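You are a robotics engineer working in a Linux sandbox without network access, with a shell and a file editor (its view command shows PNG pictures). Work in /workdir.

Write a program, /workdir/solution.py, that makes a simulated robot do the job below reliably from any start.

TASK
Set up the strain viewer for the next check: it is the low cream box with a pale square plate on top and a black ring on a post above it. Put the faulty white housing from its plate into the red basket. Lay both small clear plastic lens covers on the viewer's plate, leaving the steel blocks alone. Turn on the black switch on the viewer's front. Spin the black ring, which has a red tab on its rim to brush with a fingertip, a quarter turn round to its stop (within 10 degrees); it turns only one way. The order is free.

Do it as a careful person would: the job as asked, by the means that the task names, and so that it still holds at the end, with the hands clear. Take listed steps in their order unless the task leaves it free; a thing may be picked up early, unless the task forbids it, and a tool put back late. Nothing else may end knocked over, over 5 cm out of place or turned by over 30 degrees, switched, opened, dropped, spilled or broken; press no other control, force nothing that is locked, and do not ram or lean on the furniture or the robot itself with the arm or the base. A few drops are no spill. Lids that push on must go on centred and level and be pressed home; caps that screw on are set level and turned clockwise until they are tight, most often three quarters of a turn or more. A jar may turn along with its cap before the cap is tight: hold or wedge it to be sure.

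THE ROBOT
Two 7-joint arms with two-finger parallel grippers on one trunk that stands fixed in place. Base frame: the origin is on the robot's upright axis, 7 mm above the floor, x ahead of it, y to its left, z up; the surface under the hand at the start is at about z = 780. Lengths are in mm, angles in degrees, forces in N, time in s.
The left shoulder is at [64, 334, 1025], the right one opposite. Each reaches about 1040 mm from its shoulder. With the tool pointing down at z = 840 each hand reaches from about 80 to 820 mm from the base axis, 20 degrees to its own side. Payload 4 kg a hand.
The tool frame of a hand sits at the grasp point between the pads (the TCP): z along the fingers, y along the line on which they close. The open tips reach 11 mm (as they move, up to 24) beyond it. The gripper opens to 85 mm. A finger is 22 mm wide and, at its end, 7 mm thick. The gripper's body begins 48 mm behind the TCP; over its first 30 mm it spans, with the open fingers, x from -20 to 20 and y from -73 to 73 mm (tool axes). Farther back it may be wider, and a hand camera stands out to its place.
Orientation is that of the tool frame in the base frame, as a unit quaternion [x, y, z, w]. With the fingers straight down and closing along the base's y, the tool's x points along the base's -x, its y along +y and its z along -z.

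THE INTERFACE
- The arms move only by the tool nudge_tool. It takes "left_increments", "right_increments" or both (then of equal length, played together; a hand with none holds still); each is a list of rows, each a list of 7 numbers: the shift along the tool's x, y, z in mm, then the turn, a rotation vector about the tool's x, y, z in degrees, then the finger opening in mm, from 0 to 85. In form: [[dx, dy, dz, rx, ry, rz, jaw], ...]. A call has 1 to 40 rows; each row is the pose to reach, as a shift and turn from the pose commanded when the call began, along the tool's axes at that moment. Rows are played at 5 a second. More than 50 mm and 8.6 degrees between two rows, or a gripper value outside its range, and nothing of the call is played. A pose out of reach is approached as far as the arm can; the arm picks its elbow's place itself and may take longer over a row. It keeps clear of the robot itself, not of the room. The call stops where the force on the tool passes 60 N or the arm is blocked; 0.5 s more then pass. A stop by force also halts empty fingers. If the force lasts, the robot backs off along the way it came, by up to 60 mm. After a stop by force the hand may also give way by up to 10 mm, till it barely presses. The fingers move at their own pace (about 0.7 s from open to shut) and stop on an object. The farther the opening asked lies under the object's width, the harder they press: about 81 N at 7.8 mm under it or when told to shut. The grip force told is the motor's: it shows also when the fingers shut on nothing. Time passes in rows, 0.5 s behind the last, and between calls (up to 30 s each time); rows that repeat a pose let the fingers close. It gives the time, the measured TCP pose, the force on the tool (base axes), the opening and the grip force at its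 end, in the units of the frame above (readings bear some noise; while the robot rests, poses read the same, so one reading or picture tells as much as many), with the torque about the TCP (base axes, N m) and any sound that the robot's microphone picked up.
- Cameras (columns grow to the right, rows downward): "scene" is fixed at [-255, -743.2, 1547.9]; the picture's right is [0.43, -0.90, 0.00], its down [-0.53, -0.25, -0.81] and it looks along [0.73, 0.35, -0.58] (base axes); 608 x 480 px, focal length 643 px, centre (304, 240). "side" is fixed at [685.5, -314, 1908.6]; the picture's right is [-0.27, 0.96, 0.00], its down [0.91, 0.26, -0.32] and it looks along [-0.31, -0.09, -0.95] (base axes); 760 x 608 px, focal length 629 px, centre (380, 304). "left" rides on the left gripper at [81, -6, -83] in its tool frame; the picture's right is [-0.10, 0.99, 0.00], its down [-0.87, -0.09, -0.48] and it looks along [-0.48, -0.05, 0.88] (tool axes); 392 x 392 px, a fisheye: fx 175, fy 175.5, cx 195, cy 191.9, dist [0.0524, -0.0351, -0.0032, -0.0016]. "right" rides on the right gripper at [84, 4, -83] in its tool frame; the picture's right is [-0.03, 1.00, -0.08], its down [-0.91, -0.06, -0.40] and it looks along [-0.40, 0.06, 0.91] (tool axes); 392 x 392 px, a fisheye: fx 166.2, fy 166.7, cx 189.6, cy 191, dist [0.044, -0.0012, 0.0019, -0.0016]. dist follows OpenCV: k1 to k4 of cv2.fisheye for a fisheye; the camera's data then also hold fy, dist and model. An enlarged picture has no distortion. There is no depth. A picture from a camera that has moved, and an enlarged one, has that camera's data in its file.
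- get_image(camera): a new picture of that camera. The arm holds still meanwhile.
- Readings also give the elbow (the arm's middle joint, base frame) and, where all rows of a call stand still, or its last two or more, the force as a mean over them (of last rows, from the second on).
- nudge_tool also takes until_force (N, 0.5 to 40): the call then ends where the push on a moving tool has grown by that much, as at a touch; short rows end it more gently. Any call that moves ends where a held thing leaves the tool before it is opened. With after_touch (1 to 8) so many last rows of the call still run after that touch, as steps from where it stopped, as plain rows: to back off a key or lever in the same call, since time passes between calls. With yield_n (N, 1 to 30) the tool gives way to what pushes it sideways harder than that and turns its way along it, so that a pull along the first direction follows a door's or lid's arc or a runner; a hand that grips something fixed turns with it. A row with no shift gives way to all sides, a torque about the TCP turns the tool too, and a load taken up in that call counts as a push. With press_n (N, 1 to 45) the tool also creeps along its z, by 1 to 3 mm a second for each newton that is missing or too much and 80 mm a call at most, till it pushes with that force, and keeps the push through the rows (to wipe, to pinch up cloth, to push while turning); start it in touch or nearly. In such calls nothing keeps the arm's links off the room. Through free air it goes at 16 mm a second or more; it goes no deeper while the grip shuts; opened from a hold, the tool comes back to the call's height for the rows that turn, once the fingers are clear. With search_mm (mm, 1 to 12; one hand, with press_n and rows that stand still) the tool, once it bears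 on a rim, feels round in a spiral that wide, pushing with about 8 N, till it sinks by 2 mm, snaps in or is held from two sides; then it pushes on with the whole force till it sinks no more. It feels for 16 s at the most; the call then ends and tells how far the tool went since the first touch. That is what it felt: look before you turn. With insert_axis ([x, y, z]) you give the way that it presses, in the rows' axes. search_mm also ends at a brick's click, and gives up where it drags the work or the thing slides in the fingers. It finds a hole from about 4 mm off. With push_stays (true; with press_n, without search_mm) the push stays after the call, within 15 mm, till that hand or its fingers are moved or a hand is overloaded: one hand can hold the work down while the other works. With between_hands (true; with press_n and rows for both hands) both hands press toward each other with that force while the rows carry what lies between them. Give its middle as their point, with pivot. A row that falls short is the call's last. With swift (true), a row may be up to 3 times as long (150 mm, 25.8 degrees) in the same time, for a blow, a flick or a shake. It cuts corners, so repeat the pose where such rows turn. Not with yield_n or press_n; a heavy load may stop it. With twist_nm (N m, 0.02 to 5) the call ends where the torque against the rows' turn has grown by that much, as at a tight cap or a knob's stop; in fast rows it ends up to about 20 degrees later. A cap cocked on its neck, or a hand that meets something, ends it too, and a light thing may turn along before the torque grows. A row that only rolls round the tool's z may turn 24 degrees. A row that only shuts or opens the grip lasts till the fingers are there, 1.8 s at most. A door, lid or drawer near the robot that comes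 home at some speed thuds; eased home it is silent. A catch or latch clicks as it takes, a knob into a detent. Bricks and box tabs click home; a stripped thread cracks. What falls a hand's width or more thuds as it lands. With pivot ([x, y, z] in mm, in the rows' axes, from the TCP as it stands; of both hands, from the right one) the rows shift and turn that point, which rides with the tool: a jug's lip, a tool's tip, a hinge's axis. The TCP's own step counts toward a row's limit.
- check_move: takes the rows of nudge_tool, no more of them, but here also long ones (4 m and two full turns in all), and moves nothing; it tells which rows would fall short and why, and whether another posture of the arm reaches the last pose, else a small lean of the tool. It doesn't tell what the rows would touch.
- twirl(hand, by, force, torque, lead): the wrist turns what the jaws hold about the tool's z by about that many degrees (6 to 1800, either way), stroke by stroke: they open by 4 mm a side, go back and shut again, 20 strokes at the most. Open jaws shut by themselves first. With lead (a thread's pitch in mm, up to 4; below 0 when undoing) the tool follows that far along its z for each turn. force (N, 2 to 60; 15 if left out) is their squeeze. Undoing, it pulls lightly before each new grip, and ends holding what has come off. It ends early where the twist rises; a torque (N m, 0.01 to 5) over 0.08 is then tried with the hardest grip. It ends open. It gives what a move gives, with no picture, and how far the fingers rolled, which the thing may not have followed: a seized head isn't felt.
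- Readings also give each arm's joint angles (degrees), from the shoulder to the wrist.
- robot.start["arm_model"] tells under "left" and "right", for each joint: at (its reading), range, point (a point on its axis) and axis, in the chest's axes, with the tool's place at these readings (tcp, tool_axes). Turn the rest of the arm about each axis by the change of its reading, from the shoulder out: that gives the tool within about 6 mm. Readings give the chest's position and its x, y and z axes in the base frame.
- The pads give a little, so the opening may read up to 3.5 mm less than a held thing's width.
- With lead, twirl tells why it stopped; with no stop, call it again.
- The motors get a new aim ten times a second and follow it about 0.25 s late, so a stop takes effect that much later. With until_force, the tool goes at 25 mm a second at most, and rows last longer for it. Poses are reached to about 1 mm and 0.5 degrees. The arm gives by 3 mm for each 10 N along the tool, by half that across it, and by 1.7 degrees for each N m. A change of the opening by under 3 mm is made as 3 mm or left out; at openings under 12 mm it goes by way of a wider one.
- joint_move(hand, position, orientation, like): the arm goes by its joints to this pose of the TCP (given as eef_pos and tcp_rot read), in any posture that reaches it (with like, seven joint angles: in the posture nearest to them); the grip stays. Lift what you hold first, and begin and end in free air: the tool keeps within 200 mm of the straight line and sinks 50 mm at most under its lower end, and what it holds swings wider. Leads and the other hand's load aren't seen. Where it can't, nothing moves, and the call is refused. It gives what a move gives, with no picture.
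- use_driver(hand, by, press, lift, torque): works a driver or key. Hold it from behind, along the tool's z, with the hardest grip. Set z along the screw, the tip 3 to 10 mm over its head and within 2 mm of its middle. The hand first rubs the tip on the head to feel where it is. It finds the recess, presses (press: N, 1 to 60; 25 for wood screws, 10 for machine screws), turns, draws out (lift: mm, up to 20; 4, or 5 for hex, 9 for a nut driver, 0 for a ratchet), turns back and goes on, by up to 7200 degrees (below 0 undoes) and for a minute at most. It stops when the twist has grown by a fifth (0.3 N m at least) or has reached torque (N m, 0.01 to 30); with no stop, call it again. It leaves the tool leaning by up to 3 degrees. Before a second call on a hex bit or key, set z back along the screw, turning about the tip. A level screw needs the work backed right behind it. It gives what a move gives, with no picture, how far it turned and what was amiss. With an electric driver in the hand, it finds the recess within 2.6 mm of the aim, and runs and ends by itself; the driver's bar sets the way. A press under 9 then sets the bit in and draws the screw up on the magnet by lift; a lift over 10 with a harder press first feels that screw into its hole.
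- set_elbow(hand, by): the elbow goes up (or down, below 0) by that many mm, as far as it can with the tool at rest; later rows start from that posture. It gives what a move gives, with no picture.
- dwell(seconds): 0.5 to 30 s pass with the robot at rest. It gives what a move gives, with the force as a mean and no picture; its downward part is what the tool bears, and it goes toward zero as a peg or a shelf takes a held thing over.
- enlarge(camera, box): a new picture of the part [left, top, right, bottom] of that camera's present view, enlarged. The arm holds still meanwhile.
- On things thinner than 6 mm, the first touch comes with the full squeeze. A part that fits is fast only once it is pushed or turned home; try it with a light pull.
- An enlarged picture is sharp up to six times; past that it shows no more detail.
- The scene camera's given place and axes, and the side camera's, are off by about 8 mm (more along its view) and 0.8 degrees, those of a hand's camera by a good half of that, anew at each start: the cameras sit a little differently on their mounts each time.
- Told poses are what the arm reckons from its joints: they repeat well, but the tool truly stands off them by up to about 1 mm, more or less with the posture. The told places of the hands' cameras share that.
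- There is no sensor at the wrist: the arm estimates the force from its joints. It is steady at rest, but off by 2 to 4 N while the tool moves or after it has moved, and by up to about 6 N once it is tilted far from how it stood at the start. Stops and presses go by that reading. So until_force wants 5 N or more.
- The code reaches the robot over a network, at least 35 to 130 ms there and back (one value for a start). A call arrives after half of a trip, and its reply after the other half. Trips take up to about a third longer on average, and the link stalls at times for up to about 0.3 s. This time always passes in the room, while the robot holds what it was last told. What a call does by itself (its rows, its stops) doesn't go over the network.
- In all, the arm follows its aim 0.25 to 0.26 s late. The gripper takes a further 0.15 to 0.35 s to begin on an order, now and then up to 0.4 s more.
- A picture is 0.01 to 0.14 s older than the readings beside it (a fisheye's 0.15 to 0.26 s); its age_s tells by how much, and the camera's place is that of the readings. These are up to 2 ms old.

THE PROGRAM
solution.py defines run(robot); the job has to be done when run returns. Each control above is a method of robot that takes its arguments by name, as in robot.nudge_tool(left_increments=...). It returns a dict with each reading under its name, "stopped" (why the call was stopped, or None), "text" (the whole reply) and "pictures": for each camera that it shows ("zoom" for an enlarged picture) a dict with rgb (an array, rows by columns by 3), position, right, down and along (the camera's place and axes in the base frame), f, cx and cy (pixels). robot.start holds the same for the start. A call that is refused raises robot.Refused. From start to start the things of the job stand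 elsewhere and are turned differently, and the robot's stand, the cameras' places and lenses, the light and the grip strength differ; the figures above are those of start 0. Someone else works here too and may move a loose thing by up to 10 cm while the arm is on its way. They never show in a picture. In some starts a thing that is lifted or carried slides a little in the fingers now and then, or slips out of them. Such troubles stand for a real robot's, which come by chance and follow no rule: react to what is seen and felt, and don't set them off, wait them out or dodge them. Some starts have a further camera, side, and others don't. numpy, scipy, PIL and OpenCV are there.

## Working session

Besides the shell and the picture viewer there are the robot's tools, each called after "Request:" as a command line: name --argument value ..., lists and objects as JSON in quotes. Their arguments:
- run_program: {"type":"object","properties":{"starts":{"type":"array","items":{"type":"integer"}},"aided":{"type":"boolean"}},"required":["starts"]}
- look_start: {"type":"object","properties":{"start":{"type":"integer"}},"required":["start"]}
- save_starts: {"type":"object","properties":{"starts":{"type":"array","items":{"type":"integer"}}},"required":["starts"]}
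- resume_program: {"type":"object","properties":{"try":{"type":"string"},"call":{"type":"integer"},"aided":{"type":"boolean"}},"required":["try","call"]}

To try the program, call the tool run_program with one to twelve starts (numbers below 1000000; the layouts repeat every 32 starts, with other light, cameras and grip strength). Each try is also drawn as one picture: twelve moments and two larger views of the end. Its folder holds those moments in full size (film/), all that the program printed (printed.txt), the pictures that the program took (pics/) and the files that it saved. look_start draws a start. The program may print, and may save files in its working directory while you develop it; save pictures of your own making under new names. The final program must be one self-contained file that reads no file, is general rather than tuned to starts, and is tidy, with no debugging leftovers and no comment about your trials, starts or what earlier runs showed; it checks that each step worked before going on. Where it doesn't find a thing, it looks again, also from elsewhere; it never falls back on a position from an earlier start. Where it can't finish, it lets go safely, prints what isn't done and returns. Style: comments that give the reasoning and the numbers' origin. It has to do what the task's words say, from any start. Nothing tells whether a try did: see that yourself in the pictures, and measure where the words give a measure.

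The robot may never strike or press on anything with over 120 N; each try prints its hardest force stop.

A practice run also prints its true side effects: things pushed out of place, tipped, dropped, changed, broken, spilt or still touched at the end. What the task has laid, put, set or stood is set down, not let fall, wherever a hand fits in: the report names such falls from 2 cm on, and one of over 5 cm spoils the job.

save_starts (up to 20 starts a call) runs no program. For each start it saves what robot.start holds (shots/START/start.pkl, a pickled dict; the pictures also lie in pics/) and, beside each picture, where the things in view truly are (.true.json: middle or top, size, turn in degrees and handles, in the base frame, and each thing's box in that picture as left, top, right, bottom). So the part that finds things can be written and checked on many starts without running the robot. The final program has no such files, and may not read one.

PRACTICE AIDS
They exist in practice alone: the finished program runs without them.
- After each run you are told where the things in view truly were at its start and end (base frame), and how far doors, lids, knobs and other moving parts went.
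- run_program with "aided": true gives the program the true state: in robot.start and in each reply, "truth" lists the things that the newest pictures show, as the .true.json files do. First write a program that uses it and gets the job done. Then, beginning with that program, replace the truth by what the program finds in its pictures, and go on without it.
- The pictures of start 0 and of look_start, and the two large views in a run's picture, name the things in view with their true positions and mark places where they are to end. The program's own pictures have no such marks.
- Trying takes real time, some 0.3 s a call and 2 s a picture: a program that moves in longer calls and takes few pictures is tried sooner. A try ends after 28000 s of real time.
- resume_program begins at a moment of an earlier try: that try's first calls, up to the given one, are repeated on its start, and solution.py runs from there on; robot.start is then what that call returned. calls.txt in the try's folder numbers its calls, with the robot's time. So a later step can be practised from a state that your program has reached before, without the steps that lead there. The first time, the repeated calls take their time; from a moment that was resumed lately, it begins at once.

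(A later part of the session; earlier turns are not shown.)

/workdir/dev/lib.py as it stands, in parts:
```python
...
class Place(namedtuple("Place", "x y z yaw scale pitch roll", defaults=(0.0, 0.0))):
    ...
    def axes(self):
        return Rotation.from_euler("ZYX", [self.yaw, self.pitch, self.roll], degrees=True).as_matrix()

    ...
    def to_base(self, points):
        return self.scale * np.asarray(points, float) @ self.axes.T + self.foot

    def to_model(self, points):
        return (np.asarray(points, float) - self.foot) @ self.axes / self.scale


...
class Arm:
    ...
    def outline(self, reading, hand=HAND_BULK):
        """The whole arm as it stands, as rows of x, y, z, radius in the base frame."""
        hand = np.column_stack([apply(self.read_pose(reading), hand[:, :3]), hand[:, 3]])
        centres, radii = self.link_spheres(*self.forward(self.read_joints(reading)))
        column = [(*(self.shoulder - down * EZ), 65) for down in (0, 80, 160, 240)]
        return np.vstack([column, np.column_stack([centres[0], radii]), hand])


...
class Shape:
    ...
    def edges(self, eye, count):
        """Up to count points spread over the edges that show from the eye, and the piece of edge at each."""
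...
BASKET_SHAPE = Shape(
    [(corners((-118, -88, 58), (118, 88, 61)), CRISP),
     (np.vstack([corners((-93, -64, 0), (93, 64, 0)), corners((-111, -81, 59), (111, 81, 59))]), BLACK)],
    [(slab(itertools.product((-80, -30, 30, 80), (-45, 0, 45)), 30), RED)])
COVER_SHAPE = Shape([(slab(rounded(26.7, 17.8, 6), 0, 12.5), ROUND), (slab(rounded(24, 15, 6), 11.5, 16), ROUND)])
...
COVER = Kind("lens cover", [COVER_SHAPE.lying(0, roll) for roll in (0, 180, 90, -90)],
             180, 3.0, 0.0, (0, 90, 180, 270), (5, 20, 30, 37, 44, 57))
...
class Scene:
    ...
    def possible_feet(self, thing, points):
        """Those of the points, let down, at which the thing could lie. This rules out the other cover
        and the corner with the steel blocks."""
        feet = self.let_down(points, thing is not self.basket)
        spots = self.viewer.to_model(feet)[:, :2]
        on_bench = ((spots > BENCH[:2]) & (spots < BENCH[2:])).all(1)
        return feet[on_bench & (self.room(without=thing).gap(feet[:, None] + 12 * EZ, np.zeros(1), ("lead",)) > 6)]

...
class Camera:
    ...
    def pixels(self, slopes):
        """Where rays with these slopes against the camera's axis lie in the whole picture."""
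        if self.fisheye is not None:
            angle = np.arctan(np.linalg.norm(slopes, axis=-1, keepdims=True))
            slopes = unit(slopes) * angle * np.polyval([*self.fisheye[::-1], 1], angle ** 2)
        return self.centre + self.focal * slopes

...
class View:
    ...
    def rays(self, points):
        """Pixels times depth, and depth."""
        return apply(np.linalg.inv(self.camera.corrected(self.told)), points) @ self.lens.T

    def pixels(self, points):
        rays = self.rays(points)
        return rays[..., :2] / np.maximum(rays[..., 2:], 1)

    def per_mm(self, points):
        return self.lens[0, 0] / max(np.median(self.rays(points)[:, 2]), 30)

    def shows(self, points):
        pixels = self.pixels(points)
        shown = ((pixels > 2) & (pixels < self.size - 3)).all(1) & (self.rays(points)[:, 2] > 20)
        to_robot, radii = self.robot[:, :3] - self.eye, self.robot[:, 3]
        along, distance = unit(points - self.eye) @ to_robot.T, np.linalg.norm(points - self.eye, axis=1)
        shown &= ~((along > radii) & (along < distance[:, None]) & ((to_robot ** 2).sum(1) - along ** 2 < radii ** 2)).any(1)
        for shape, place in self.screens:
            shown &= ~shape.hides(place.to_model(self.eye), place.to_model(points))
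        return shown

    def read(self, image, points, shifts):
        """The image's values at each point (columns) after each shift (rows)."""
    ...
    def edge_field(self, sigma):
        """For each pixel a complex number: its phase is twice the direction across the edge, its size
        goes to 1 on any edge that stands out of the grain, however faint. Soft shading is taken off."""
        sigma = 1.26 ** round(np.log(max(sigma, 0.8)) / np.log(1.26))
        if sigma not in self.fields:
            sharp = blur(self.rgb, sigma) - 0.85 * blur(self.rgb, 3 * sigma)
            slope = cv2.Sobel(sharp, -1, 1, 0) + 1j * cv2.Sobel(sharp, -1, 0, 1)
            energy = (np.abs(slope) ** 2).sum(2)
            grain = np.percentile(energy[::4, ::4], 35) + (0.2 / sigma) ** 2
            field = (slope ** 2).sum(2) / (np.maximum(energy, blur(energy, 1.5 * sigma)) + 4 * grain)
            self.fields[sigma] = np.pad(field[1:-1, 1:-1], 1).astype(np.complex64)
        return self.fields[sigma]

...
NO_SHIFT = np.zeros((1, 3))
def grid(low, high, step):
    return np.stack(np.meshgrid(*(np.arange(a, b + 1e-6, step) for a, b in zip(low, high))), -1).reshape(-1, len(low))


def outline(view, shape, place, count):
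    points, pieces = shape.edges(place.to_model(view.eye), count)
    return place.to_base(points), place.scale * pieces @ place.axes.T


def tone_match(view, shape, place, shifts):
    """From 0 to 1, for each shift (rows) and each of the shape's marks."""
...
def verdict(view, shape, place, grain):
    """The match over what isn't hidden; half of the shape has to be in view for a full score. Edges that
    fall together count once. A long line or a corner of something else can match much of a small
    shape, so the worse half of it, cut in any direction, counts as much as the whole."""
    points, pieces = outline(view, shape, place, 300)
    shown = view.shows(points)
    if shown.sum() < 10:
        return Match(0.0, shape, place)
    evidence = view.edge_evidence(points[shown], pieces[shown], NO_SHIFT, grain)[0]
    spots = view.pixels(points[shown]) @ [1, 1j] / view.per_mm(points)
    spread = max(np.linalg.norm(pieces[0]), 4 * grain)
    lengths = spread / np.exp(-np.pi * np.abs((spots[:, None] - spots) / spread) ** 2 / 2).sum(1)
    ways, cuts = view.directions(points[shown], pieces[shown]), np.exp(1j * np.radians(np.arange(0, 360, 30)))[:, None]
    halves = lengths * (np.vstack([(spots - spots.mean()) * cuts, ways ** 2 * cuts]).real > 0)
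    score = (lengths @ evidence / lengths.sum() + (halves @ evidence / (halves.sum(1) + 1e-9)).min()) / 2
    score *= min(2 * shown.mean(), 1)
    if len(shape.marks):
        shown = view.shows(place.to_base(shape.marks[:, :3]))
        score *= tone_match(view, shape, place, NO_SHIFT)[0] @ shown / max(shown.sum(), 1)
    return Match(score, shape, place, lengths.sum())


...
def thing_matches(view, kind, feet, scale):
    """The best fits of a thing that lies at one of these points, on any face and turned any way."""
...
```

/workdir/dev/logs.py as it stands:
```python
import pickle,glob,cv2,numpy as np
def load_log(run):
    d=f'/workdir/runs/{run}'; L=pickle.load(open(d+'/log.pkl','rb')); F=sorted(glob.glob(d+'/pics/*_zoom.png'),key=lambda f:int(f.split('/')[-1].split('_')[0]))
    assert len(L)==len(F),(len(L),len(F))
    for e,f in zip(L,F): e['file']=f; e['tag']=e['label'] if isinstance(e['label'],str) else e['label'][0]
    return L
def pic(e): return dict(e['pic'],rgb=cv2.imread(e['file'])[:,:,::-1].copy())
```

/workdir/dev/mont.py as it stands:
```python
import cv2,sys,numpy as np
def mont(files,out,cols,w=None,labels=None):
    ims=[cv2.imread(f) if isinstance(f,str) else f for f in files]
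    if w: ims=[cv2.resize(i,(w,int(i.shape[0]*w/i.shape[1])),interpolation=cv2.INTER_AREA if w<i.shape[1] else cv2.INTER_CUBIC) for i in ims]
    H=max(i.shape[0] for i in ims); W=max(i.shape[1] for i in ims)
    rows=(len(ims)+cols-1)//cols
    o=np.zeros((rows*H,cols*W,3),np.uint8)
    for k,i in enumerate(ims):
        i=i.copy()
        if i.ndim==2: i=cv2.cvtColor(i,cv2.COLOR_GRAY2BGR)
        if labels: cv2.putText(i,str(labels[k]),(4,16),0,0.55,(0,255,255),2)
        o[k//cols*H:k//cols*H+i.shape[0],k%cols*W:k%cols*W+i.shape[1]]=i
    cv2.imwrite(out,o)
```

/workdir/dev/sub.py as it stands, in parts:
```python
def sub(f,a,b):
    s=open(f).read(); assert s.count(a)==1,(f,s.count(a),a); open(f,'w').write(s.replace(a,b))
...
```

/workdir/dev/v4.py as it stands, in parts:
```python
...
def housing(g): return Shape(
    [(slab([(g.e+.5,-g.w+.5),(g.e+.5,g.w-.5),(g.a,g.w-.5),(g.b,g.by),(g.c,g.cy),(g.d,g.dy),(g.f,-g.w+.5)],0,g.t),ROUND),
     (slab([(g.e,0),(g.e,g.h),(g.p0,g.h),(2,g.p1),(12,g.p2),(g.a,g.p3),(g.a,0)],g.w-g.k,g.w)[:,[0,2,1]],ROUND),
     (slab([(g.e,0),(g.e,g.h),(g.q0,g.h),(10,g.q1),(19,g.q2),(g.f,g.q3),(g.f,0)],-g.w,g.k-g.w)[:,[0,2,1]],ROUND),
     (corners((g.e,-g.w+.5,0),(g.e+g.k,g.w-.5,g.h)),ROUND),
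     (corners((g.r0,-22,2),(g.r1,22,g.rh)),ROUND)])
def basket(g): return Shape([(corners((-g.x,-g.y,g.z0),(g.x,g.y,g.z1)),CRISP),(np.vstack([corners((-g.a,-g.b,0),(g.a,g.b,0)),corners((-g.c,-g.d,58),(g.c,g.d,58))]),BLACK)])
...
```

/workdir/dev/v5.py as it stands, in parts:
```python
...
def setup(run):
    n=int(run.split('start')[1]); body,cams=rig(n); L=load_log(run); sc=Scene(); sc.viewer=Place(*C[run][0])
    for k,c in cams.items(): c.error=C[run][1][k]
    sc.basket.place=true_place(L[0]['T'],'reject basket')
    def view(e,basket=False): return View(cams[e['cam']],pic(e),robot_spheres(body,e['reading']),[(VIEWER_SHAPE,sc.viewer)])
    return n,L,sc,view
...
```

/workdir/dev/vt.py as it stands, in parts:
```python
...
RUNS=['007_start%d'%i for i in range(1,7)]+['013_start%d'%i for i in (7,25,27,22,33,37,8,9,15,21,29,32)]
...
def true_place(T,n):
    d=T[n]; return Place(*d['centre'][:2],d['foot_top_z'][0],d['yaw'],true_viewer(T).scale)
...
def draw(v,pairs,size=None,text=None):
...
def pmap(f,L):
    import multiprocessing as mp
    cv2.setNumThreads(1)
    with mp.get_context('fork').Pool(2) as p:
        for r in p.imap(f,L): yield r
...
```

```bash
cd /workdir/dev && cat src/80_job.py; cat vt.py v5.py
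```

```text
# ----------------------------------------------------------------------------------------------
# The job.
# ----------------------------------------------------------------------------------------------

SQUEEZE = 4.5     # mm asked under a thing's width: some 30 N, firm for light parts and far from the full 81 N
HARDEST_PUSH = 50.0     # N: a control may take 42, and the robot stops at 60

Transfer = namedtuple("Transfer", "cost grip takes")


class Job:
    def __init__(self, body, eyes):
        self.body, self.eyes, self.scene = body, eyes, eyes.scene
        self.arm = self.idle = None
        self.travel_gaps = (45, 32)     # roomy at first, while the viewer is only known to about 15 mm
        self.way_out = []               # tool poses that lead from the present stroke back to free air

    # ---- moving ----

    def planner(self, opening=None, load=NO_LOAD, target=None, without=None):
        room = self.scene.room(self.idle.outline(self.body.reading), target, without)
        return Planner(self.arm, room, self.body.jaw[self.arm] if opening is None else opening, load)

    def travel(self, planner, options, toll=None):
        """Go to the beginning of the best option that a way leads to, and return that option."""
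        arm = planner.arm
        here = self.body.joints(arm)
        ranked = []
        for option in sorted(options, key=lambda o: o.cost + 0.6 * np.abs(o.first - here).max()):
            if len(ranked) < 6 and all(np.abs(option.first - other.first).max() > 0.25 for other in ranked):
                ranked.append(option)
        for option, gap in itertools.product(ranked, self.travel_gaps[bool(toll):]):
            way = planner.route(here, option.first, gap, toll)
            if way:
                for start, goal in zip(way, way[1:]):
                    self.swing(planner, start, goal)
                return option
        raise Trouble("the arm finds no free way there")

    def swing(self, planner, start, goal):
        """One leg of a route. joint_move goes straight in joint space as long as the tool neither
        strays nor sinks much, so a leg that would is halved. So is one that it refuses, as it does
        close to things; the short piece that is left is made as a guarded glide."""
        arm, t, size = planner.arm, np.linspace(0, 1, 13)[:, None], np.degrees(np.abs(goal - start).max())
        tools = arm.forward(start + t * (goal - start))[0]
        trail = tools[:, :3, 3]
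        stray = np.linalg.norm(trail - trail[0] - t * (trail[-1] - trail[0]), axis=1).max()
        halve, stopped = stray > 120 or trail[[0, -1], 2].min() - trail[:, 2].min() > 30 or size > 95, None
        if not halve:
            try:
                stopped = self.body.go_to(arm, goal)
            except Refusal:
                halve = size > 10
                if not halve:
                    posture, reached = arm.follow(self.body.joints(arm)[None], tools[-1:])
                    if not reached[0] or planner.gaps(posture).min() < min(planner.gaps(goal).min(), 0) - 5:
                        raise
                    stopped = self.body.glide(arm, tools[4::4], 5, 2 * GUARD)
        if stopped:
            raise Trouble(f"the arm was stopped on its way ({stopped})")
        if halve:
            self.swing(planner, start, (start + goal) / 2)
            self.swing(planner, (start + goal) / 2, goal)

    def stroke(self, poses, step, guard):
        """Make a guarded stroke, and note the way back out. Returns how far from its end it stopped."""
        self.body.glide(self.arm, poses, step, guard)
        apart = np.linalg.norm(np.array(poses)[:, :3, 3] - self.body.tool(self.arm)[:3, 3], axis=1)
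        self.way_out = poses[max(apart.argmin() - 1, 0)::-1]
        return apart[-1]

    def back_out(self):
        """A slip ends a call too, so what is left of the way is tried again."""
        for _ in range(3):
            if not self.way_out or not self.body.glide(self.arm, self.way_out, 12):
                break
            apart = np.linalg.norm(np.array(self.way_out)[:, :3, 3] - self.body.tool(self.arm)[:3, 3], axis=1)
            self.way_out = self.way_out[apart.argmin():]
        self.way_out = []

    def open_to(self, opening):
        if abs(self.body.jaw[self.arm] - opening) > 2:
            self.body.set_jaw(self.arm, opening)

    def look_at(self, target, distances, elevations, earlier, must_see=None):
        """Bring the hand's camera to a view of the target that differs from the earlier ones
        (tool poses; this one is added) in direction and in the hand's attitude."""
        self.open_to(WIDE_OPEN)
        planner, strokes, seen = self.planner(), [], {}
        for stroke in look_strokes(self.arm, target, distances, elevations):
            eye, tool = stroke.note, stroke.poses[0]
            if tuple(eye) not in seen:
                seen[tuple(eye)] = 1.0 if must_see is None else planner.room.open_to(eye, must_see).mean()
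            alike = sum(np.exp(4 * (unit(eye - target) @ unit((old @ self.arm.camera)[:3, 3] - target) - 1))
                        + np.exp(-(degrees_apart(tool, old) / 75) ** 2) for old in earlier)
            strokes.append(stroke._replace(cost=stroke.cost + 3 * alike + 10 * (1 - seen[tuple(eye)])))
        self.travel(planner, planner.options(strokes, least=self.travel_gaps[-1] + 8, most=300))
        earlier.append(self.body.tool(self.arm))

    def park_idle_arm(self):
        """An idle hand that hangs over the work is drawn back to its own shoulder, out of the way
        of the other arm and of the cameras."""
        work, tool = self.scene.viewer.to_base([0, 150, 0]), self.body.tool(self.idle)
        if np.linalg.norm((tool[:3, 3] - work)[:2]) > 600:
            return
        room = self.scene.room(self.arm.outline(self.body.reading))
        planner, strokes = Planner(self.idle, room, self.body.jaw[self.idle]), []
        for angle, roll, rise in itertools.product(range(-60, 61, 20), (-45, 0, 45), (0, 60)):
            spot = [*(self.idle.shoulder + 320 * heading(angle))[:2], tool[2, 3] + rise]
            near = max(800 - np.linalg.norm((spot - work)[:2]), 0)
            strokes.append(Stroke([pose(spin(EZ, roll) @ tool[:3, :3], spot)], near / 100, None))
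        self.travel(planner, planner.options(strokes, least=30))

    # ---- finding ----

    def survey(self):
        """Find the viewer roughly, then measure it from three sides with the hand's camera. Those
        views also tell how the cameras truly sit, which brings their error down to about 1 mm."""
        scene = self.scene
        for arm, roll in [(None, 0), *itertools.product(self.body.arms[::-1], (50, -100))]:
            if arm:     # a hand may hide the viewer; going up is safe, and rolling sweeps its own camera round
                tool = self.body.tool(arm)
                self.body.glide(arm, [pose(spin(EZ, roll) @ tool[:3, :3], tool[:3, 3] + 60 * EZ)])
            if self.eyes.find_viewer():
                break
        else:
            raise Trouble("the strain viewer isn't in sight")
        self.arm, self.idle = sorted(self.body.arms, key=lambda a: np.linalg.norm(a.shoulder - scene.viewer.foot))
        self.eyes.work_with(self.arm)
        self.attempt("draw back the idle arm", self.park_idle_arm)
        looks, good = [], 0
        while good < 3:
            if len(looks) == 7:
                raise Trouble("the strain viewer can't be measured")
            self.look_at(scene.viewer.to_base([0, 0, 140]), (430, 520), (25, 40, 55), looks)
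            good += self.eyes.measure_viewer()
            self.eyes.keep_bench_views()
        self.travel_gaps = (40, 22, 12)
        self.eyes.search()

    def locate(self, thing):
        """Look at a thing from close by. If it isn't where it was, look round that place from other
        sides, and then all over the bench."""
        looks = []
        for _ in range(3 if thing.place else 0):
            around = thing.place.to_base(corners(thing.shape.size * [-0.8, -0.8, 0.5], thing.shape.size * [0.8, 0.8, 1]))
            distance = 190 + thing.shape.size[0] + 60 * bool(looks)
            self.look_at(thing.place.foot, (distance, distance + 70, distance + 160), (45, 58, 72), looks, around)
            if self.eyes.find_near(thing):
                return
        for x, y in ((0, 0), (0, 280), (60, -190), (280, 250), (280, -30), (-180, 80)) * 2:
            target = self.scene.viewer.to_base([x, y, PLATE_TOP if x == y == 0 else 0])
            self.look_at(target, (330, 420), (45, 58, 72, 85), looks, target + corners((-90, -90, 10), (90, 90, 20)))
            if self.eyes.find_anywhere(thing):
                return
        raise Trouble(f"the {thing.kind.name} isn't to be found")

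    # ---- taking and putting ----

    def take_options(self, thing, grip):
        planner = self.planner(grip.opening, grip.load, target=thing)
        return planner.options(list(landings(grip, thing.place)), self.scene.support(thing.place))

    def put_options(self, thing, grip, spots):
        planner = self.planner(grip.opening, grip.load, without=thing)
        strokes = [stroke for spot, cost in spots for stroke in landings(grip, spot, cost)]
        return planner.options(strokes, self.scene.support(spots[0][0]), most=30)

    def plan_transfer(self, thing, spots):
        """The grip that best serves both ends, or None. Each way to take the thing is priced with
        the best way to put it down after that."""
        takes = [(grip, self.take_options(thing, grip)) for grip in grips(thing)]
        transfers = []
        for grip, options in sorted((t for t in takes if t[1]), key=lambda t: t[0].cost + t[1][0].cost):
            puts = self.put_options(thing, grip, spots) if spots else []
            if puts:
                postures, costs = np.array([p.first for p in puts]), np.array([p.cost for p in puts])
                options = [o._replace(cost=o.cost + (costs + 1.5 * np.abs(postures - o.first).max(1)).min())
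                           for o in options]
                transfers.append(Transfer(grip.cost + min(o.cost for o in options), grip, options))
            if len(transfers) == 6:
                break
        return min(transfers, key=lambda t: t.cost, default=None)

    def holding(self):
        """Empty fingers reach the opening asked; on a thing they stay some 3 mm wider."""
        return self.body.width(self.arm) > self.body.jaw[self.arm] + 1.2

    def take(self, thing, transfer, trusting):
        """A thing may have been moved while the arm was on its way, so it is looked for again from
        the stroke's beginning. With trusting, only a sighting elsewhere counts against going on."""
        grip, planned = transfer.grip, thing.place
        self.open_to(grip.opening)
        option = self.travel(self.planner(target=thing), transfer.takes)
        if not self.eyes.confirm(thing) and not trusting:
            raise Trouble(f"the {thing.kind.name} isn't seen where it was")
        change = thing.place.level @ np.linalg.inv(planned.level)
        if np.linalg.norm(thing.place.foot - planned.foot) > 5 or degrees_apart(change, np.eye(4)) > 6:
            raise Trouble(f"the {thing.kind.name} has been moved")
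        poses = [shifted(p, thing.place.foot - planned.foot) for p in option.stroke.poses]
        if self.stroke(poses, 5, GUARD) > 4:
            raise Trouble(f"the hand met something on its way to the {thing.kind.name}")
        self.body.set_jaw(self.arm, grip.width - SQUEEZE)
        if not self.holding():
            raise Trouble(f"the fingers missed the {thing.kind.name}")
        self.back_out()

    def carry_toll(self, tools, end_tools):
        """A load is kept low and well over the bench, where a fall would do least harm."""
        spot = self.scene.viewer.to_model(tools[:, :3, 3])[:, :2]
        outside = np.maximum(np.array(BENCH[:2]) + 60 - spot, 0).max(1)
        return outside / 8 + np.maximum(tools[:, 2, 3] - end_tools[:, 2, 3].max(), 0) / 40

    def put(self, thing, grip, spots, still_there):
        """Carry the thing to one of spots() and lower it till it touches. still_there() tells, at
        the last moment, whether the place for it is as it was planned."""
        for _ in range(4):
            if not self.holding():
                raise Trouble(f"the {thing.kind.name} slipped out of the fingers")
            planner = self.planner(grip.width, grip.load, without=thing)
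            option = self.travel(planner, self.put_options(thing, grip, spots()), self.carry_toll)
            if still_there():
                break
        else:
            raise Trouble(f"the place for the {thing.kind.name} can't be made out")
        # The arm gives 2.4 mm before the guard trips; the rest of the 5 mm allows for the cameras' error.
        *approach, end = option.stroke.poses
        self.stroke([*approach, shifted(end, -5 * EZ)], 4, GUARD)
        off = self.body.tool(self.arm)[:3, 3] - end[:3, 3]
        if self.holding() and (np.linalg.norm(off[:2]) > 8 or off[2] > 10):
            raise Trouble(f"the {thing.kind.name} met something on its way down")
        self.let_go(thing, grip)

    def let_go(self, thing, grip):
        """Open, note where the thing must be now, and leave."""
        frame = self.body.tool(self.arm) @ np.linalg.inv(grip.tool)
        yaw = np.degrees(np.arctan2(frame[1, 0], frame[0, 0]))
        thing.moved_to(self.scene.resting(Place(*frame[:3, 3], yaw, thing.place.scale)))
        self.body.set_jaw(self.arm, grip.opening)
        self.back_out()

    def carry(self, thing, transfer, spots, still_there, trusting):
        """Whatever goes wrong, this ends with an empty hand in free air if that can be done safely."""
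        grip = transfer.grip
        try:
            self.take(thing, transfer, trusting)
        except Trouble:
            self.open_to(grip.opening)
            self.back_out()
            raise
        taken_from = thing.place
        try:
            self.put(thing, grip, spots, still_there)
        except Trouble:
            if self.holding():
                self.back_out()
                self.put(thing, grip, lambda: [(taken_from, 0.0)], lambda: True)
            else:
                self.let_go(thing, grip)
            raise

    def plan_push(self, thing):
        """Ways to slide a thing that no grip fits to a place where several do, and that place."""
        place = thing.place
        for distance, skew, side in itertools.product((30, 55, 80, 110, 140), (0, -10, 10, -20, 20), (0, 90, 180, 270)):
            steps = [place.moved(t * distance * heading(place.yaw + side + skew)) for t in (0.3, 0.65, 1)]
            if not all(self.scene.is_free(thing, step, 3) for step in steps):
                continue
            options = self.planner(0, target=thing).options(list(push_strokes(thing, side, skew, distance)),
                                                            (*self.scene.support(place), "target"), least=0)
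            thing.place = steps[-1]
            fitting = options and sum(bool(self.take_options(thing, grip)) for grip in grips(thing))
            thing.place = place
            if fitting and fitting >= 6:
                return options, steps[-1]
        raise Trouble(f"the hand can't get at the {thing.kind.name}")

    def push(self, thing, options, goal):
        planned = thing.place
        self.open_to(0)
        poses = self.travel(self.planner(target=thing), options).stroke.poses
        if self.eyes.confirm(thing) and np.linalg.norm(thing.place.foot - planned.foot) > 5:
            raise Trouble(f"the {thing.kind.name} has been moved")
        if self.stroke(poses[:-2], 4, GUARD) < 4:
            self.way_out = poses[-2:]
        thing.moved_to(goal)
        self.back_out()

    def bring(self, thing, arrived, spots, still_there=lambda: True):
        """Get a thing to its place, and see it there. If no one grip serves both ends, it is put
        down in the open and taken anew; if no grip fits at all, it is first slid clear."""
        last_seen = None
        for _ in range(8):
            self.locate(thing)
            if arrived(thing.place):
                return
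            # Seen twice at one place, it is there, even if the flat view from the grip doesn't show it.
            trusting = last_seen is not None and np.linalg.norm(thing.place.foot - last_seen) < 3
            last_seen = thing.place.foot
            in_the_open = self.scene.open_spots(thing)
            if transfer := self.plan_transfer(thing, spots()):
                move = partial(self.carry, thing, transfer, spots, still_there, trusting)
            elif transfer := self.plan_transfer(thing, in_the_open):
                move = partial(self.carry, thing, transfer, lambda: in_the_open, lambda: True, trusting)
            else:
                move = partial(self.push, thing, *self.plan_push(thing))
            try:
                move()
            except Trouble as trouble:
                if self.holding():
                    raise
                print(f"Trying again: {trouble}.")
        raise Trouble(f"the {thing.kind.name} didn't get there in eight tries")

    # ---- the steps ----

    def bin_housing(self):
        scene = self.scene

        def basket_unmoved():
            before = scene.basket.place
            if not self.eyes.confirm(scene.basket):
                return False
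            return np.abs(scene.basket.place.to_base(100 * EX) - before.to_base(100 * EX)).max() < 5

        if not scene.basket.place or not self.eyes.confirm(scene.basket):
            self.locate(scene.basket)
        self.bring(scene.housing, scene.in_basket, scene.basket_spots, basket_unmoved)

    def lay_cover(self, cover):
        self.bring(cover, self.scene.on_plate, self.scene.plate_spots)

    def press_along(self, poses):
        """Follow an arc whose last two poses lie at and beyond a stop. A control may be stiff, and the
        arm and the finger give, so the aim is put ahead by as much as the pad lags until it gets on.
        The stop is felt as a push clearly harder than any on the way."""
        body, arm = self.body, self.arm
        goals, at_rest = np.array(poses)[:, :3, 3], body.force(arm)
        index, lead, hardest = 0, np.zeros(3), 0.0
        for _ in range(80):
            stopped = body.glide(arm, [shifted(poses[index], lead)], 4)
            push, tool = at_rest - body.force(arm), body.tool(arm)
            if index < len(poses) - 2:
                hardest = max(hardest, np.linalg.norm(push))
            if stopped or np.linalg.norm(push) > min(GUARD + 1.2 * hardest, HARDEST_PUSH):
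                return
            pad = tool[:3, 3] - (body.width(arm) - body.jaw[arm]) * np.sign(push @ tool[:3, 1]) * tool[:3, 1]
            apart = np.linalg.norm(goals - pad, axis=1)
            if apart[index] > 2.2 and apart.argmin() <= index:
                lead += min(apart[index], 3.0) * unit(goals[index] - pad)
                continue
            index = max(index, apart.argmin()) + 1
            if index == len(poses):
                return
            # Only the level part of the push is kept; an upward one would lift the finger off.
            way = unit((goals[index] - goals[index - 1]) * [1, 1, 0])
            lead = way * max((body.aim[arm][:3, 3] - pad) @ way, 0)

    def work_control(self, read_turn, strokes, opening, touching):
        """Push the switch or the ring round until it is seen at its stop, at 90 degrees. A stroke aims
        a little beyond the stop, and further at each try."""
        for beyond in (0, 6, 12, 18):
            turn = read_turn()
            if turn > 85:
                return
            self.open_to(opening)
            planner = self.planner()
            poses = self.travel(planner, planner.options(list(strokes(turn, beyond)), touching)).stroke.poses
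            if self.stroke(poses[:2], 5, GUARD) < 4:
                self.way_out = poses[-2:]
                self.press_along(poses[2:-2])
                # Where it got stuck, the finger leaves from there.
                short = self.body.tool(self.arm)[:3, 3] - poses[-3][:3, 3]
                self.way_out = [shifted(p, short) for p in poses[-2:]]
            self.back_out()
        if read_turn() < 82:
            raise Trouble("it doesn't get to its stop")

    def see_turn(self, read, target, distances, elevations):
        """A control's turn as seen from here, or else from places with a better view."""
        looks = []
        while (turn := read()) is None:
            if len(looks) == 4:
                raise Trouble("it can't be made out")
            self.look_at(target, distances, elevations, looks, target)
        return turn

    def switch_on(self):
        viewer = self.scene.viewer
        in_front = viewer.to_base(SWITCH_HUB - 25 * EX)
        self.work_control(lambda: self.see_turn(self.eyes.switch_turn, in_front, (230, 300), (25, 40, 55)),
                          lambda turn, beyond: switch_strokes(viewer, turn, 25 + beyond), SWITCH_OPENING, ("switch",))

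    def spin_ring(self):
        viewer = self.scene.viewer
        above = viewer.to_base([0, 0, TAB_TOP])
        self.work_control(lambda: self.see_turn(self.eyes.ring_turn, above, (250, 320), (35, 50, 65)),
                          lambda turn, beyond: ring_strokes(viewer, turn, 5 + beyond / 2), 0, ("tab",))

    def withdraw(self):
        """Leave the hand high and back from the viewer."""
        self.look_at(self.scene.viewer.to_base([0, 0, 140]), (480, 560), (40, 55), [])

    def attempt(self, what, step):
        try:
            step()
            return True
        except Trouble as trouble:
            print(f"Could not {what}: {trouble}.")
            self.back_out()
            return False

    def run(self):
        """The housing leaves the plate first, to make room. The lamp comes after the covers, since
        they are found by their look on the unlit plate."""
        first, second = self.scene.covers
        steps = {"put the faulty housing into the basket": self.bin_housing,
                 "lay one lens cover on the plate": lambda: self.lay_cover(first),
                 "lay the other lens cover on the plate": lambda: self.lay_cover(second),
                 "turn on the switch": self.switch_on,
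                 "spin the ring to its stop": self.spin_ring}
        undone = list(steps)
        if self.attempt("survey the bench", self.survey):
            undone = [what for what in undone if not self.attempt(what, steps[what])]
            self.attempt("draw back the hand", self.withdraw)
        print("Not done: " + "; ".join(undone) + "." if undone else "The strain viewer is set up.")


"""vision test helpers"""
import sys,time,json,glob,os,pickle
from truths import truth,start
from logs import load_log,pic
from mont import mont
exec(open('lib.py').read())
RUNS=['007_start%d'%i for i in range(1,7)]+['013_start%d'%i for i in (7,25,27,22,33,37,8,9,15,21,29,32)]
def true_viewer(T):
    s=T['reject basket']['size'][0]/236; st=T['strain viewer stage']
    return Place(*st['top'][:2],st['top'][2]-92*s,st['yaw']+90,s)
def true_place(T,n):
    d=T[n]; return Place(*d['centre'][:2],d['foot_top_z'][0],d['yaw'],true_viewer(T).scale)
class R0:
    def __init__(s,n): s.start=start(n)
def rig(n):
    body=Body(R0(n)); arms={a.hand:a for a in body.arms}
    return body,{k:Camera(k,p,arms.get(k)) for k,p in body.reading['pictures'].items()}
def robot_spheres(body,reading):
    return np.vstack([a.outline(reading,np.vstack([finger_spheres(w:=min(reading[a.hand+'_width'],85)),body_spheres(w,a.camera)])) for a in body.arms])
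def draw(v,pairs,size=None,text=None):
    im=np.ascontiguousarray(v.rgb[:,:,::-1].astype(np.uint8)); k=size/im.shape[1] if size else 1
    im=cv2.resize(im,None,fx=k,fy=k,interpolation=cv2.INTER_AREA if k<1 else cv2.INTER_CUBIC)
    for (sh,p),c in zip(pairs,[(0,255,0),(255,0,255),(255,128,0),(0,0,255)]*9):
        P,_=outline(v,sh,p,int(80+sh.size.max()*1.5)); ok=v.shows(P)
        for u,o in zip((v.pixels(P)+.5)*k,ok):
            if abs(u).max()<5000: cv2.circle(im,(int(u[0]),int(u[1])),1 if o else 0,c,-1)
    if text: cv2.putText(im,text,(3,14),0,.5,(0,0,255),2)
    return im
def wrap(a,p=360): return (a+p/2)%p-p/2
def pmap(f,L):
    import multiprocessing as mp
    cv2.setNumThreads(1)
    with mp.get_context('fork').Pool(2) as p:
        for r in p.imap(f,L): yield r
np.set_printoptions(precision=2,suppress=True,linewidth=200)
from vt import *
C=pickle.load(open('calib.pkl','rb'))
def setup(run):
    n=int(run.split('start')[1]); body,cams=rig(n); L=load_log(run); sc=Scene(); sc.viewer=Place(*C[run][0])
    for k,c in cams.items(): c.error=C[run][1][k]
    sc.basket.place=true_place(L[0]['T'],'reject basket')
    def view(e,basket=False): return View(cams[e['cam']],pic(e),robot_spheres(body,e['reading']),[(VIEWER_SHAPE,sc.viewer)])
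    return n,L,sc,view
def one(run):
    n,L,sc,view=setup(run); out=[]; rg=np.random.default_rng(0)
    for i,e in enumerate(L):
        if e['tag'] not in TAGS or (e['cam']=='scene')!=(CAM=='scene') : continue
        name=e['label'][1]; t={'f':sc.housing,'r':sc.basket}.get(name[0],sc.covers[0]); tp=true_place(e['T'],name); v=view(e); sc.covers[1].place=true_place(e['T'],'dull lens cover' if name[0]=='s' else 'sample lens cover'); t0=time.time()
        half=110 if e['tag']=='nearwide' else 7*t.kind.step
        M=thing_matches(v,t.kind,sc.possible_feet(t,tp.foot+rg.normal(0,2,3)+grid((-half,-half,0),(half,half,0),t.kind.step)),sc.viewer.scale)
        ok=lambda m:np.linalg.norm((m.place.foot-tp.foot)[:2])<6 and abs(wrap(m.place.yaw-tp.yaw,t.kind.period))<7
        g=[m for m in M if ok(m)]; b=[m for m in M if not ok(m)]
        gs=g[0].score if g else 0; bs=b[0].score if b else 0
        out.append(dict(n=n,i=i,tag=e['tag'],name=name[:4],g=gs,b=bs,win=bool(M and ok(M[0])),tilt=e['T'][name]['tilt'],sh=t.kind.shapes.index(M[0].shape) if M else -1,dt=time.time()-t0,
            im=draw(v,[m[1:] for m in M[:1]],390,f'{n}/{i} {gs:.2f} {bs:.2f}') if t is not sc.basket and (gs<.35 or not ok(M[0])) else None))
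    return out
if __name__=='__main__':
    CAM=sys.argv[1]; TAGS=sys.argv[2:]
    O=sum(pmap(one,RUNS),[]); import collections
    for tag in TAGS:
        for nm in ('faul','samp','dull','reje'):
            X=[o for o in O if o['tag']==tag and o['name']==nm]
            if X: print(tag,nm,len(X),'lost',sum(not o['win'] for o in X),'good',np.sort([o['g'] for o in X])[:8],np.median([o['g'] for o in X]).round(2),'bad',np.sort([o['b'] for o in X])[-6:],'t',np.mean([o['dt'] for o in X]).round(1),dict(collections.Counter((round(o['tilt'],-1),o['sh']) for o in X)))
    I=[o['im'] for o in O if o['im'] is not None]; print(len(I))
    if I: mont(I[:16],'m1.png',4)
```

```bash
cd /workdir/dev && export OMP_NUM_THREADS=1 OPENBLAS_NUM_THREADS=1 && sed -i 's/m\[1:\] for m in M/m[1:3] for m in M/' v5.py && cat src/*.py > lib.py && time python3 v5.py hand near confirm nearwide; cat logs.py v2.py v1.py
```

```text
near faul 47 lost 0 good [0.38 0.41 0.43 0.46 0.49 0.49 0.5  0.52] 0.61 bad [0.39 0.4  0.4  0.45 0.47 0.52] t 0.4 {(180, 1): 11, (0, 0): 35, (160, 2): 1}
near samp 39 lost 0 good [0.32 0.39 0.41 0.42 0.46 0.47 0.48 0.49] 0.58 bad [0.32 0.32 0.33 0.34 0.34 0.36] t 0.3 {(0, 1): 9, (0, 0): 30}
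near dull 52 lost 0 good [0.47 0.49 0.5  0.57 0.57 0.58 0.59 0.59] 0.68 bad [0.35 0.38 0.38 0.41 0.45 0.5 ] t 0.3 {(0, 0): 46, (180, 1): 2, (0, 1): 2, (90, 3): 2}
confirm faul 30 lost 0 good [0.4  0.45 0.48 0.5  0.51 0.51 0.52 0.52] 0.59 bad [0.36 0.37 0.37 0.39 0.39 0.43] t 0.4 {(180, 1): 5, (0, 0): 24, (160, 2): 1}
confirm samp 21 lost 0 good [0.36 0.38 0.42 0.43 0.44 0.44 0.46 0.47] 0.5 bad [0.3  0.31 0.33 0.33 0.33 0.34] t 0.3 {(0, 0): 19, (0, 1): 2}
confirm dull 35 lost 0 good [0.45 0.56 0.57 0.58 0.59 0.6  0.61 0.62] 0.7 bad [0.33 0.33 0.37 0.38 0.39 0.51] t 0.3 {(0, 0): 32, (180, 1): 1, (0, 1): 1, (90, 3): 1}
confirm reje 34 lost 11 good [0. 0. 0. 0. 0. 0. 0. 0.] 0.46 bad [0.38 0.41 0.42 0.44 0.53 0.75] t 0.1 {(0, 0): 33, (0, -1): 1}
nearwide faul 47 lost 2 good [0.29 0.43 0.49 0.5  0.51 0.52 0.52 0.52] 0.61 bad [0.56 0.57 0.58 0.65 0.65 0.71] t 1.5 {(180, 1): 11, (0, 0): 31, (0, 2): 4, (160, 2): 1}
nearwide samp 39 lost 2 good [0.   0.37 0.37 0.38 0.38 0.43 0.43 0.44] 0.52 bad [0.49 0.5  0.54 0.54 0.55 0.6 ] t 0.8 {(0, 0): 38, (0, 1): 1}
nearwide dull 52 lost 1 good [0.   0.38 0.42 0.42 0.44 0.45 0.45 0.45] 0.54 bad [0.46 0.46 0.49 0.49 0.5  0.52] t 0.8 {(0, 0): 48, (180, 0): 1, (180, 1): 1, (90, 3): 1, (90, 0): 1}
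6
import pickle,glob,cv2,numpy as np
def load_log(run):
    d=f'/workdir/runs/{run}'; L=pickle.load(open(d+'/log.pkl','rb')); F=sorted(glob.glob(d+'/pics/*_zoom.png'),key=lambda f:int(f.split('/')[-1].split('_')[0]))
    assert len(L)==len(F),(len(L),len(F))
    for e,f in zip(L,F): e['file']=f; e['tag']=e['label'] if isinstance(e['label'],str) else e['label'][0]
    return L
def pic(e): return dict(e['pic'],rgb=cv2.imread(e['file'])[:,:,::-1].copy())
from vt import *
def one(run):
    n=int(run.split('start')[1]); body,cams=rig(n); L=load_log(run); tv=true_viewer(truth(n)); t0=time.time()
    v=View(cams['scene'],body.reading['pictures']['scene'],robot_spheres(body,body.reading))
    M=viewer_matches(v,[c for c in grid((-600,-900),(900,900),300) if 200<np.linalg.norm(c)<1150],10)
    m=ranked(fit_viewer([v],g.place) for g in viewer_matches(v,[M[0].place[:2]],5)[:8])[0]
    place=rough=m.place._replace(pitch=0,roll=0); out=f'{run} {m.score:.2f} |'; found=[]; doubt=70; used=[]; allv=[]; ims=[]
    for e in [e for e in L if e['tag']=='viewer']:
        c=cams[e['cam']]
        if c.arm is None and c in used: continue
        v=View(c,pic(e),robot_spheres(body,e['reading']))
        m=align_viewer([v],place,doubt if c.arm else 70); out+=f" {e['cam'][0]}{m.score:.2f}"; ims.append(draw(v,[(m.shape,m.place)],380,f'{n} {m.score:.2f}'))
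        if m.score<.3: continue
        found+=sightings([v],VIEWER_SHAPE,m.place,1.5); used+=[c]*(c not in used); allv.append(v)
        for noise in (30,8,2,1,.5): place=adjust(found,place,rough,(40,40,20,3,.02,0,0),noise,used)
        if c.arm: doubt=25; out+=f"({np.linalg.norm(place.foot-tv.foot):.0f})"
    res=[np.median(np.abs(((v.pixels(place.to_base(p))-u)*a).sum(1))) for v,p,u,a in found]
    out+=f" | {place.to_base([0,0,92])-tv.to_base([0,0,92])} {wrap(place.yaw-tv.yaw):.1f} {place.scale-tv.scale:.3f} res {np.array(res)} {used[0].error} {time.time()-t0:.0f}s"
    return run,out,tuple(place),{k:c.error for k,c in cams.items()},ims
C={};I=[]
for run,out,place,err,ims in pmap(one,RUNS): print(out); C[run]=(tuple(place),err); I+=ims
pickle.dump(C,open('calib.pkl','wb')); mont(I[24:40],'m1.png',4)
from vt import *
def coarse(view,cells,step):
    M=[]
    shifts=grid((-150,-150,0),(150,150,0),step)
    for scale,cell in itertools.product(np.linspace(.925,1.075,60//step),cells):
        p=Place(*cell[:2],BENCH_HEIGHT*scale,0,scale)
        sh=shifts[tone_match(view,VIEWER_SHAPE,p,shifts).mean(1)>.62]
        for q in range(0,360,90) if len(sh) else ():
            M+=best_matches(view,[(VIEWER_SHAPE,p._replace(yaw=q+y)) for y in range(0,90,step)],sh,.4*step,1,50)
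    return ranked(M)
def one(n):
    body,cams=rig(n); v=View(cams[CAM],body.reading['pictures'][CAM],robot_spheres(body,body.reading)); tv=true_viewer(truth(n)); t0=time.time()
    M=coarse(v,[c for c in grid((-600,-900),(900,900),300) if 200<np.linalg.norm(c)<1150],10); t1=time.time()-t0
    M2=coarse(v,[M[0].place.foot],5)
    F=[]
    for m in M2[:10]:
        p=fit([v],m.shape,m.place,(30,30,20,5,.02,1,1),5); F.append(Match(verdict(v,m.shape,p,1),m.shape,p))
    F=ranked(F); ok=lambda m:np.linalg.norm(m.place.foot-tv.foot)<90 and abs(wrap(m.place.yaw-tv.yaw))<12
    p=F[0].place
    return f"{n} {t1:.1f} {time.time()-t0:.1f} {ok(F[0])} {F[0].score:.2f} wrong {max([m.score for m in F if not ok(m)]+[0]):.2f} {np.round(p.to_base([0,0,150])-tv.to_base([0,0,150]))} {wrap(p.yaw-tv.yaw):.1f} {p.scale-tv.scale:.3f} z-820s {p.z-820*p.scale:.0f} | {M[0].score:.2f} far {max([m.score for m in M if np.linalg.norm(m.place.foot-tv.foot)>250]+[0]):.2f}"
CAM=sys.argv[1]
for r in pmap(one,range(40)): print(r)
real	1m54.217s
user	3m42.336s
sys	0m1.395s
```

View /workdir/dev/m1.png

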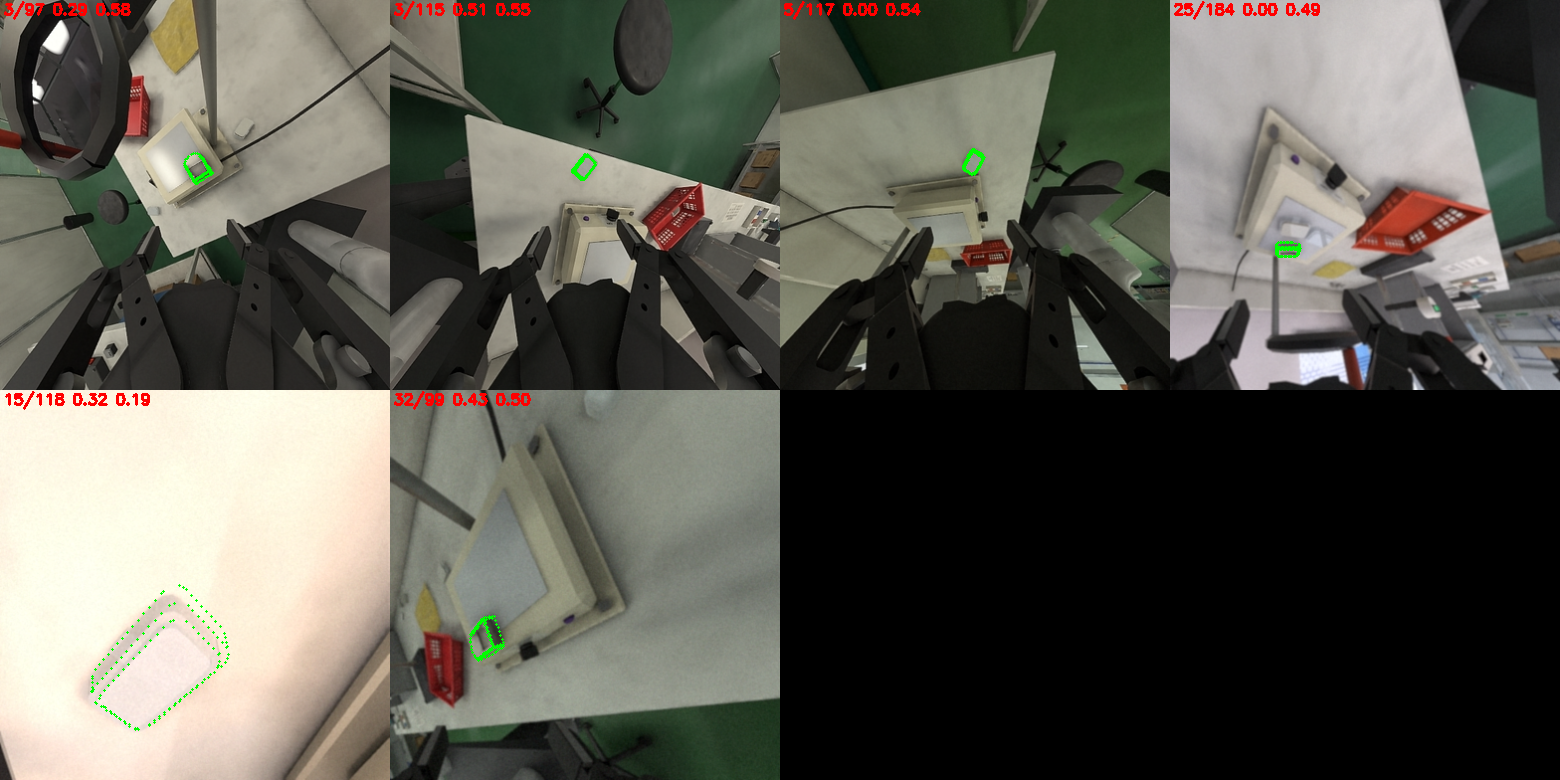

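```bash
cd /workdir/dev && export OMP_NUM_THREADS=1 OPENBLAS_NUM_THREADS=1 && cat sub.py && python3 - <<'E'
from sub import *
f='src/60_camera.py'
sub(f,'''    def shows(self, points):
''','''    def outline(self, shape, place, count):
        points, pieces = shape.edges(place.to_model(self.eye), count)
        return place.to_base(points), place.scale * pieces @ place.axes.T

    @cached_property
    def unexplained(self):
        """0 within about 1 mm of the screens' own edges, which could pass for a thing's; 1 elsewhere."""
        mask = np.ones(self.size[::-1], np.uint8)
        for shape, place in self.screens:
            points, pieces = self.outline(shape, place, 800)
            ends = np.stack([points - pieces / 2, points + pieces / 2], axis=1)[self.rays(points)[:, 2] > 50]
            cv2.polylines(mask, list(self.pixels(ends).round().astype(np.int32)), False, 0, int(2 * self.per_mm(points)) + 2)
        return mask

    def shows(self, points):
''')
sub(f,"self.fields[sigma] = np.pad(field[1:-1, 1:-1], 1).astype(np.complex64)","self.fields[sigma] = np.pad(field[1:-1, 1:-1], 1).astype(np.complex64) * self.unexplained")
f='src/65_match.py'
sub(f,'''def outline(view, shape, place, count):
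    points, pieces = shape.edges(place.to_model(view.eye), count)
    return place.to_base(points), place.scale * pieces @ place.axes.T


''','')
s=open(f).read().replace('outline(view, ','view.outline('); open(f,'w').write(s)
sub(f,'''    shown = view.shows(points)
    if shown.sum() < 10:''','''    shown = view.shows(points) & (view.read(view.unexplained, points, NO_SHIFT)[0] > 0)
    if shown.sum() < 10:''')
sub('vt.py','outline(v,sh,p,','v.outline(sh,p,')
E
cat src/*.py > lib.py
cat > v6.py <<'E'
from v5 import *
def one(run):
    n,L,sc,view=setup(run); out=[]
    for i,e in enumerate(L):
        if e['tag']!='tile' or e['cam']!='scene': continue
        T=e['T']; _,_,x,y=e['label']; v=view(e); v.screens=v.screens+[(BASKET_SHAPE,sc.basket.place)]; sc.housing.place=true_place(T,'faulty housing')
        M=thing_matches(v,COVER,sc.possible_feet(sc.covers[0],sc.viewer.to_base(grid((x-90,y-100,0),(x+90,y+100,0),3))),sc.viewer.scale)
        tps=[true_place(T,k+' lens cover') for k in('sample','dull')]
        for k,tp in enumerate(tps):
            q=sc.viewer.to_model(tp.foot)
            if abs(q[0]-x)<90 and abs(q[1]-y)<100:
                out.append(('g',n,i,k,max([m.score for m in M if np.linalg.norm(m.place.foot-tp.foot)<12]+[0]),v.shows(tp.to_base(COVER_SHAPE.points)).mean(),draw(v,[(COVER_SHAPE,tp)],390,f'{n}/{i}')))
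        b=[m for m in M if min(np.linalg.norm(m.place.foot-tp.foot) for tp in tps)>45]
        if b: m=max(b,key=lambda m:m.score); out.append(('b',n,i,0,m.score,0,draw(v,[m[1:3]],390,f'{n}/{i} {m.score:.2f}')))
    return out
O=sum(pmap(one,RUNS),[])
G=sorted([o for o in O if o[0]=='g'],key=lambda o:o[4]); B=sorted([o for o in O if o[0]=='b'],key=lambda o:-o[4])
print([(o[1],o[3],round(float(o[4]),2),round(float(o[5]),1)) for o in G]); print(np.array([o[4] for o in B])[:50],len(B))
mont([o[6] for o in B[:12]],'m1.png',4)
E
time python3 v6.py
```

```text
def sub(f,a,b):
    s=open(f).read(); assert s.count(a)==1,(f,s.count(a),a); open(f,'w').write(s.replace(a,b))
def between(f,a,b,new):
    s=open(f).read(); i=s.index(a); j=s.index(b,i) if b else len(s); open(f,'w').write(s[:i]+new+s[j:])
[(33, 0, 0.39, 1.0), (9, 0, 0.44, 1.0), (25, 0, 0.45, 1.0), (25, 1, 0.46, 1.0), (1, 0, 0.49, 1.0), (6, 0, 0.5, 1.0), (22, 0, 0.51, 1.0), (37, 0, 0.52, 1.0), (21, 0, 0.53, 1.0), (15, 1, 0.53, 1.0), (5, 0, 0.54, 1.0), (33, 1, 0.54, 0.6), (3, 0, 0.55, 1.0), (22, 1, 0.56, 0.7), (4, 1, 0.56, 1.0), (9, 1, 0.57, 1.0), (37, 1, 0.57, 1.0), (15, 0, 0.58, 1.0), (7, 0, 0.58, 1.0), (32, 0, 0.59, 1.0), (4, 0, 0.6, 1.0), (8, 0, 0.6, 1.0), (6, 1, 0.64, 1.0), (3, 1, 0.64, 1.0), (32, 1, 0.64, 1.0), (27, 1, 0.66, 1.0), (2, 0, 0.66, 1.0), (29, 0, 0.67, 1.0), (29, 1, 0.67, 0.9), (21, 1, 0.69, 1.0), (1, 1, 0.7, 1.0), (5, 1, 0.7, 1.0), (8, 1, 0.7, 1.0), (27, 0, 0.73, 0.9), (2, 1, 0.78, 1.0), (7, 1, 0.84, 1.0)]
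[0.38 0.37 0.35 0.32 0.31 0.3  0.27 0.27 0.27 0.26 0.25 0.25 0.25 0.25 0.24 0.24 0.23 0.23 0.23 0.22 0.22 0.21 0.21 0.21 0.21 0.21 0.21 0.21 0.21 0.21 0.21 0.2  0.2  0.2  0.19 0.19 0.19 0.19 0.19
 0.19 0.19 0.19 0.19 0.18 0.18 0.18 0.18 0.18 0.18 0.18] 277
real	1m45.900s
user	3m24.459s
sys	0m1.593s
```

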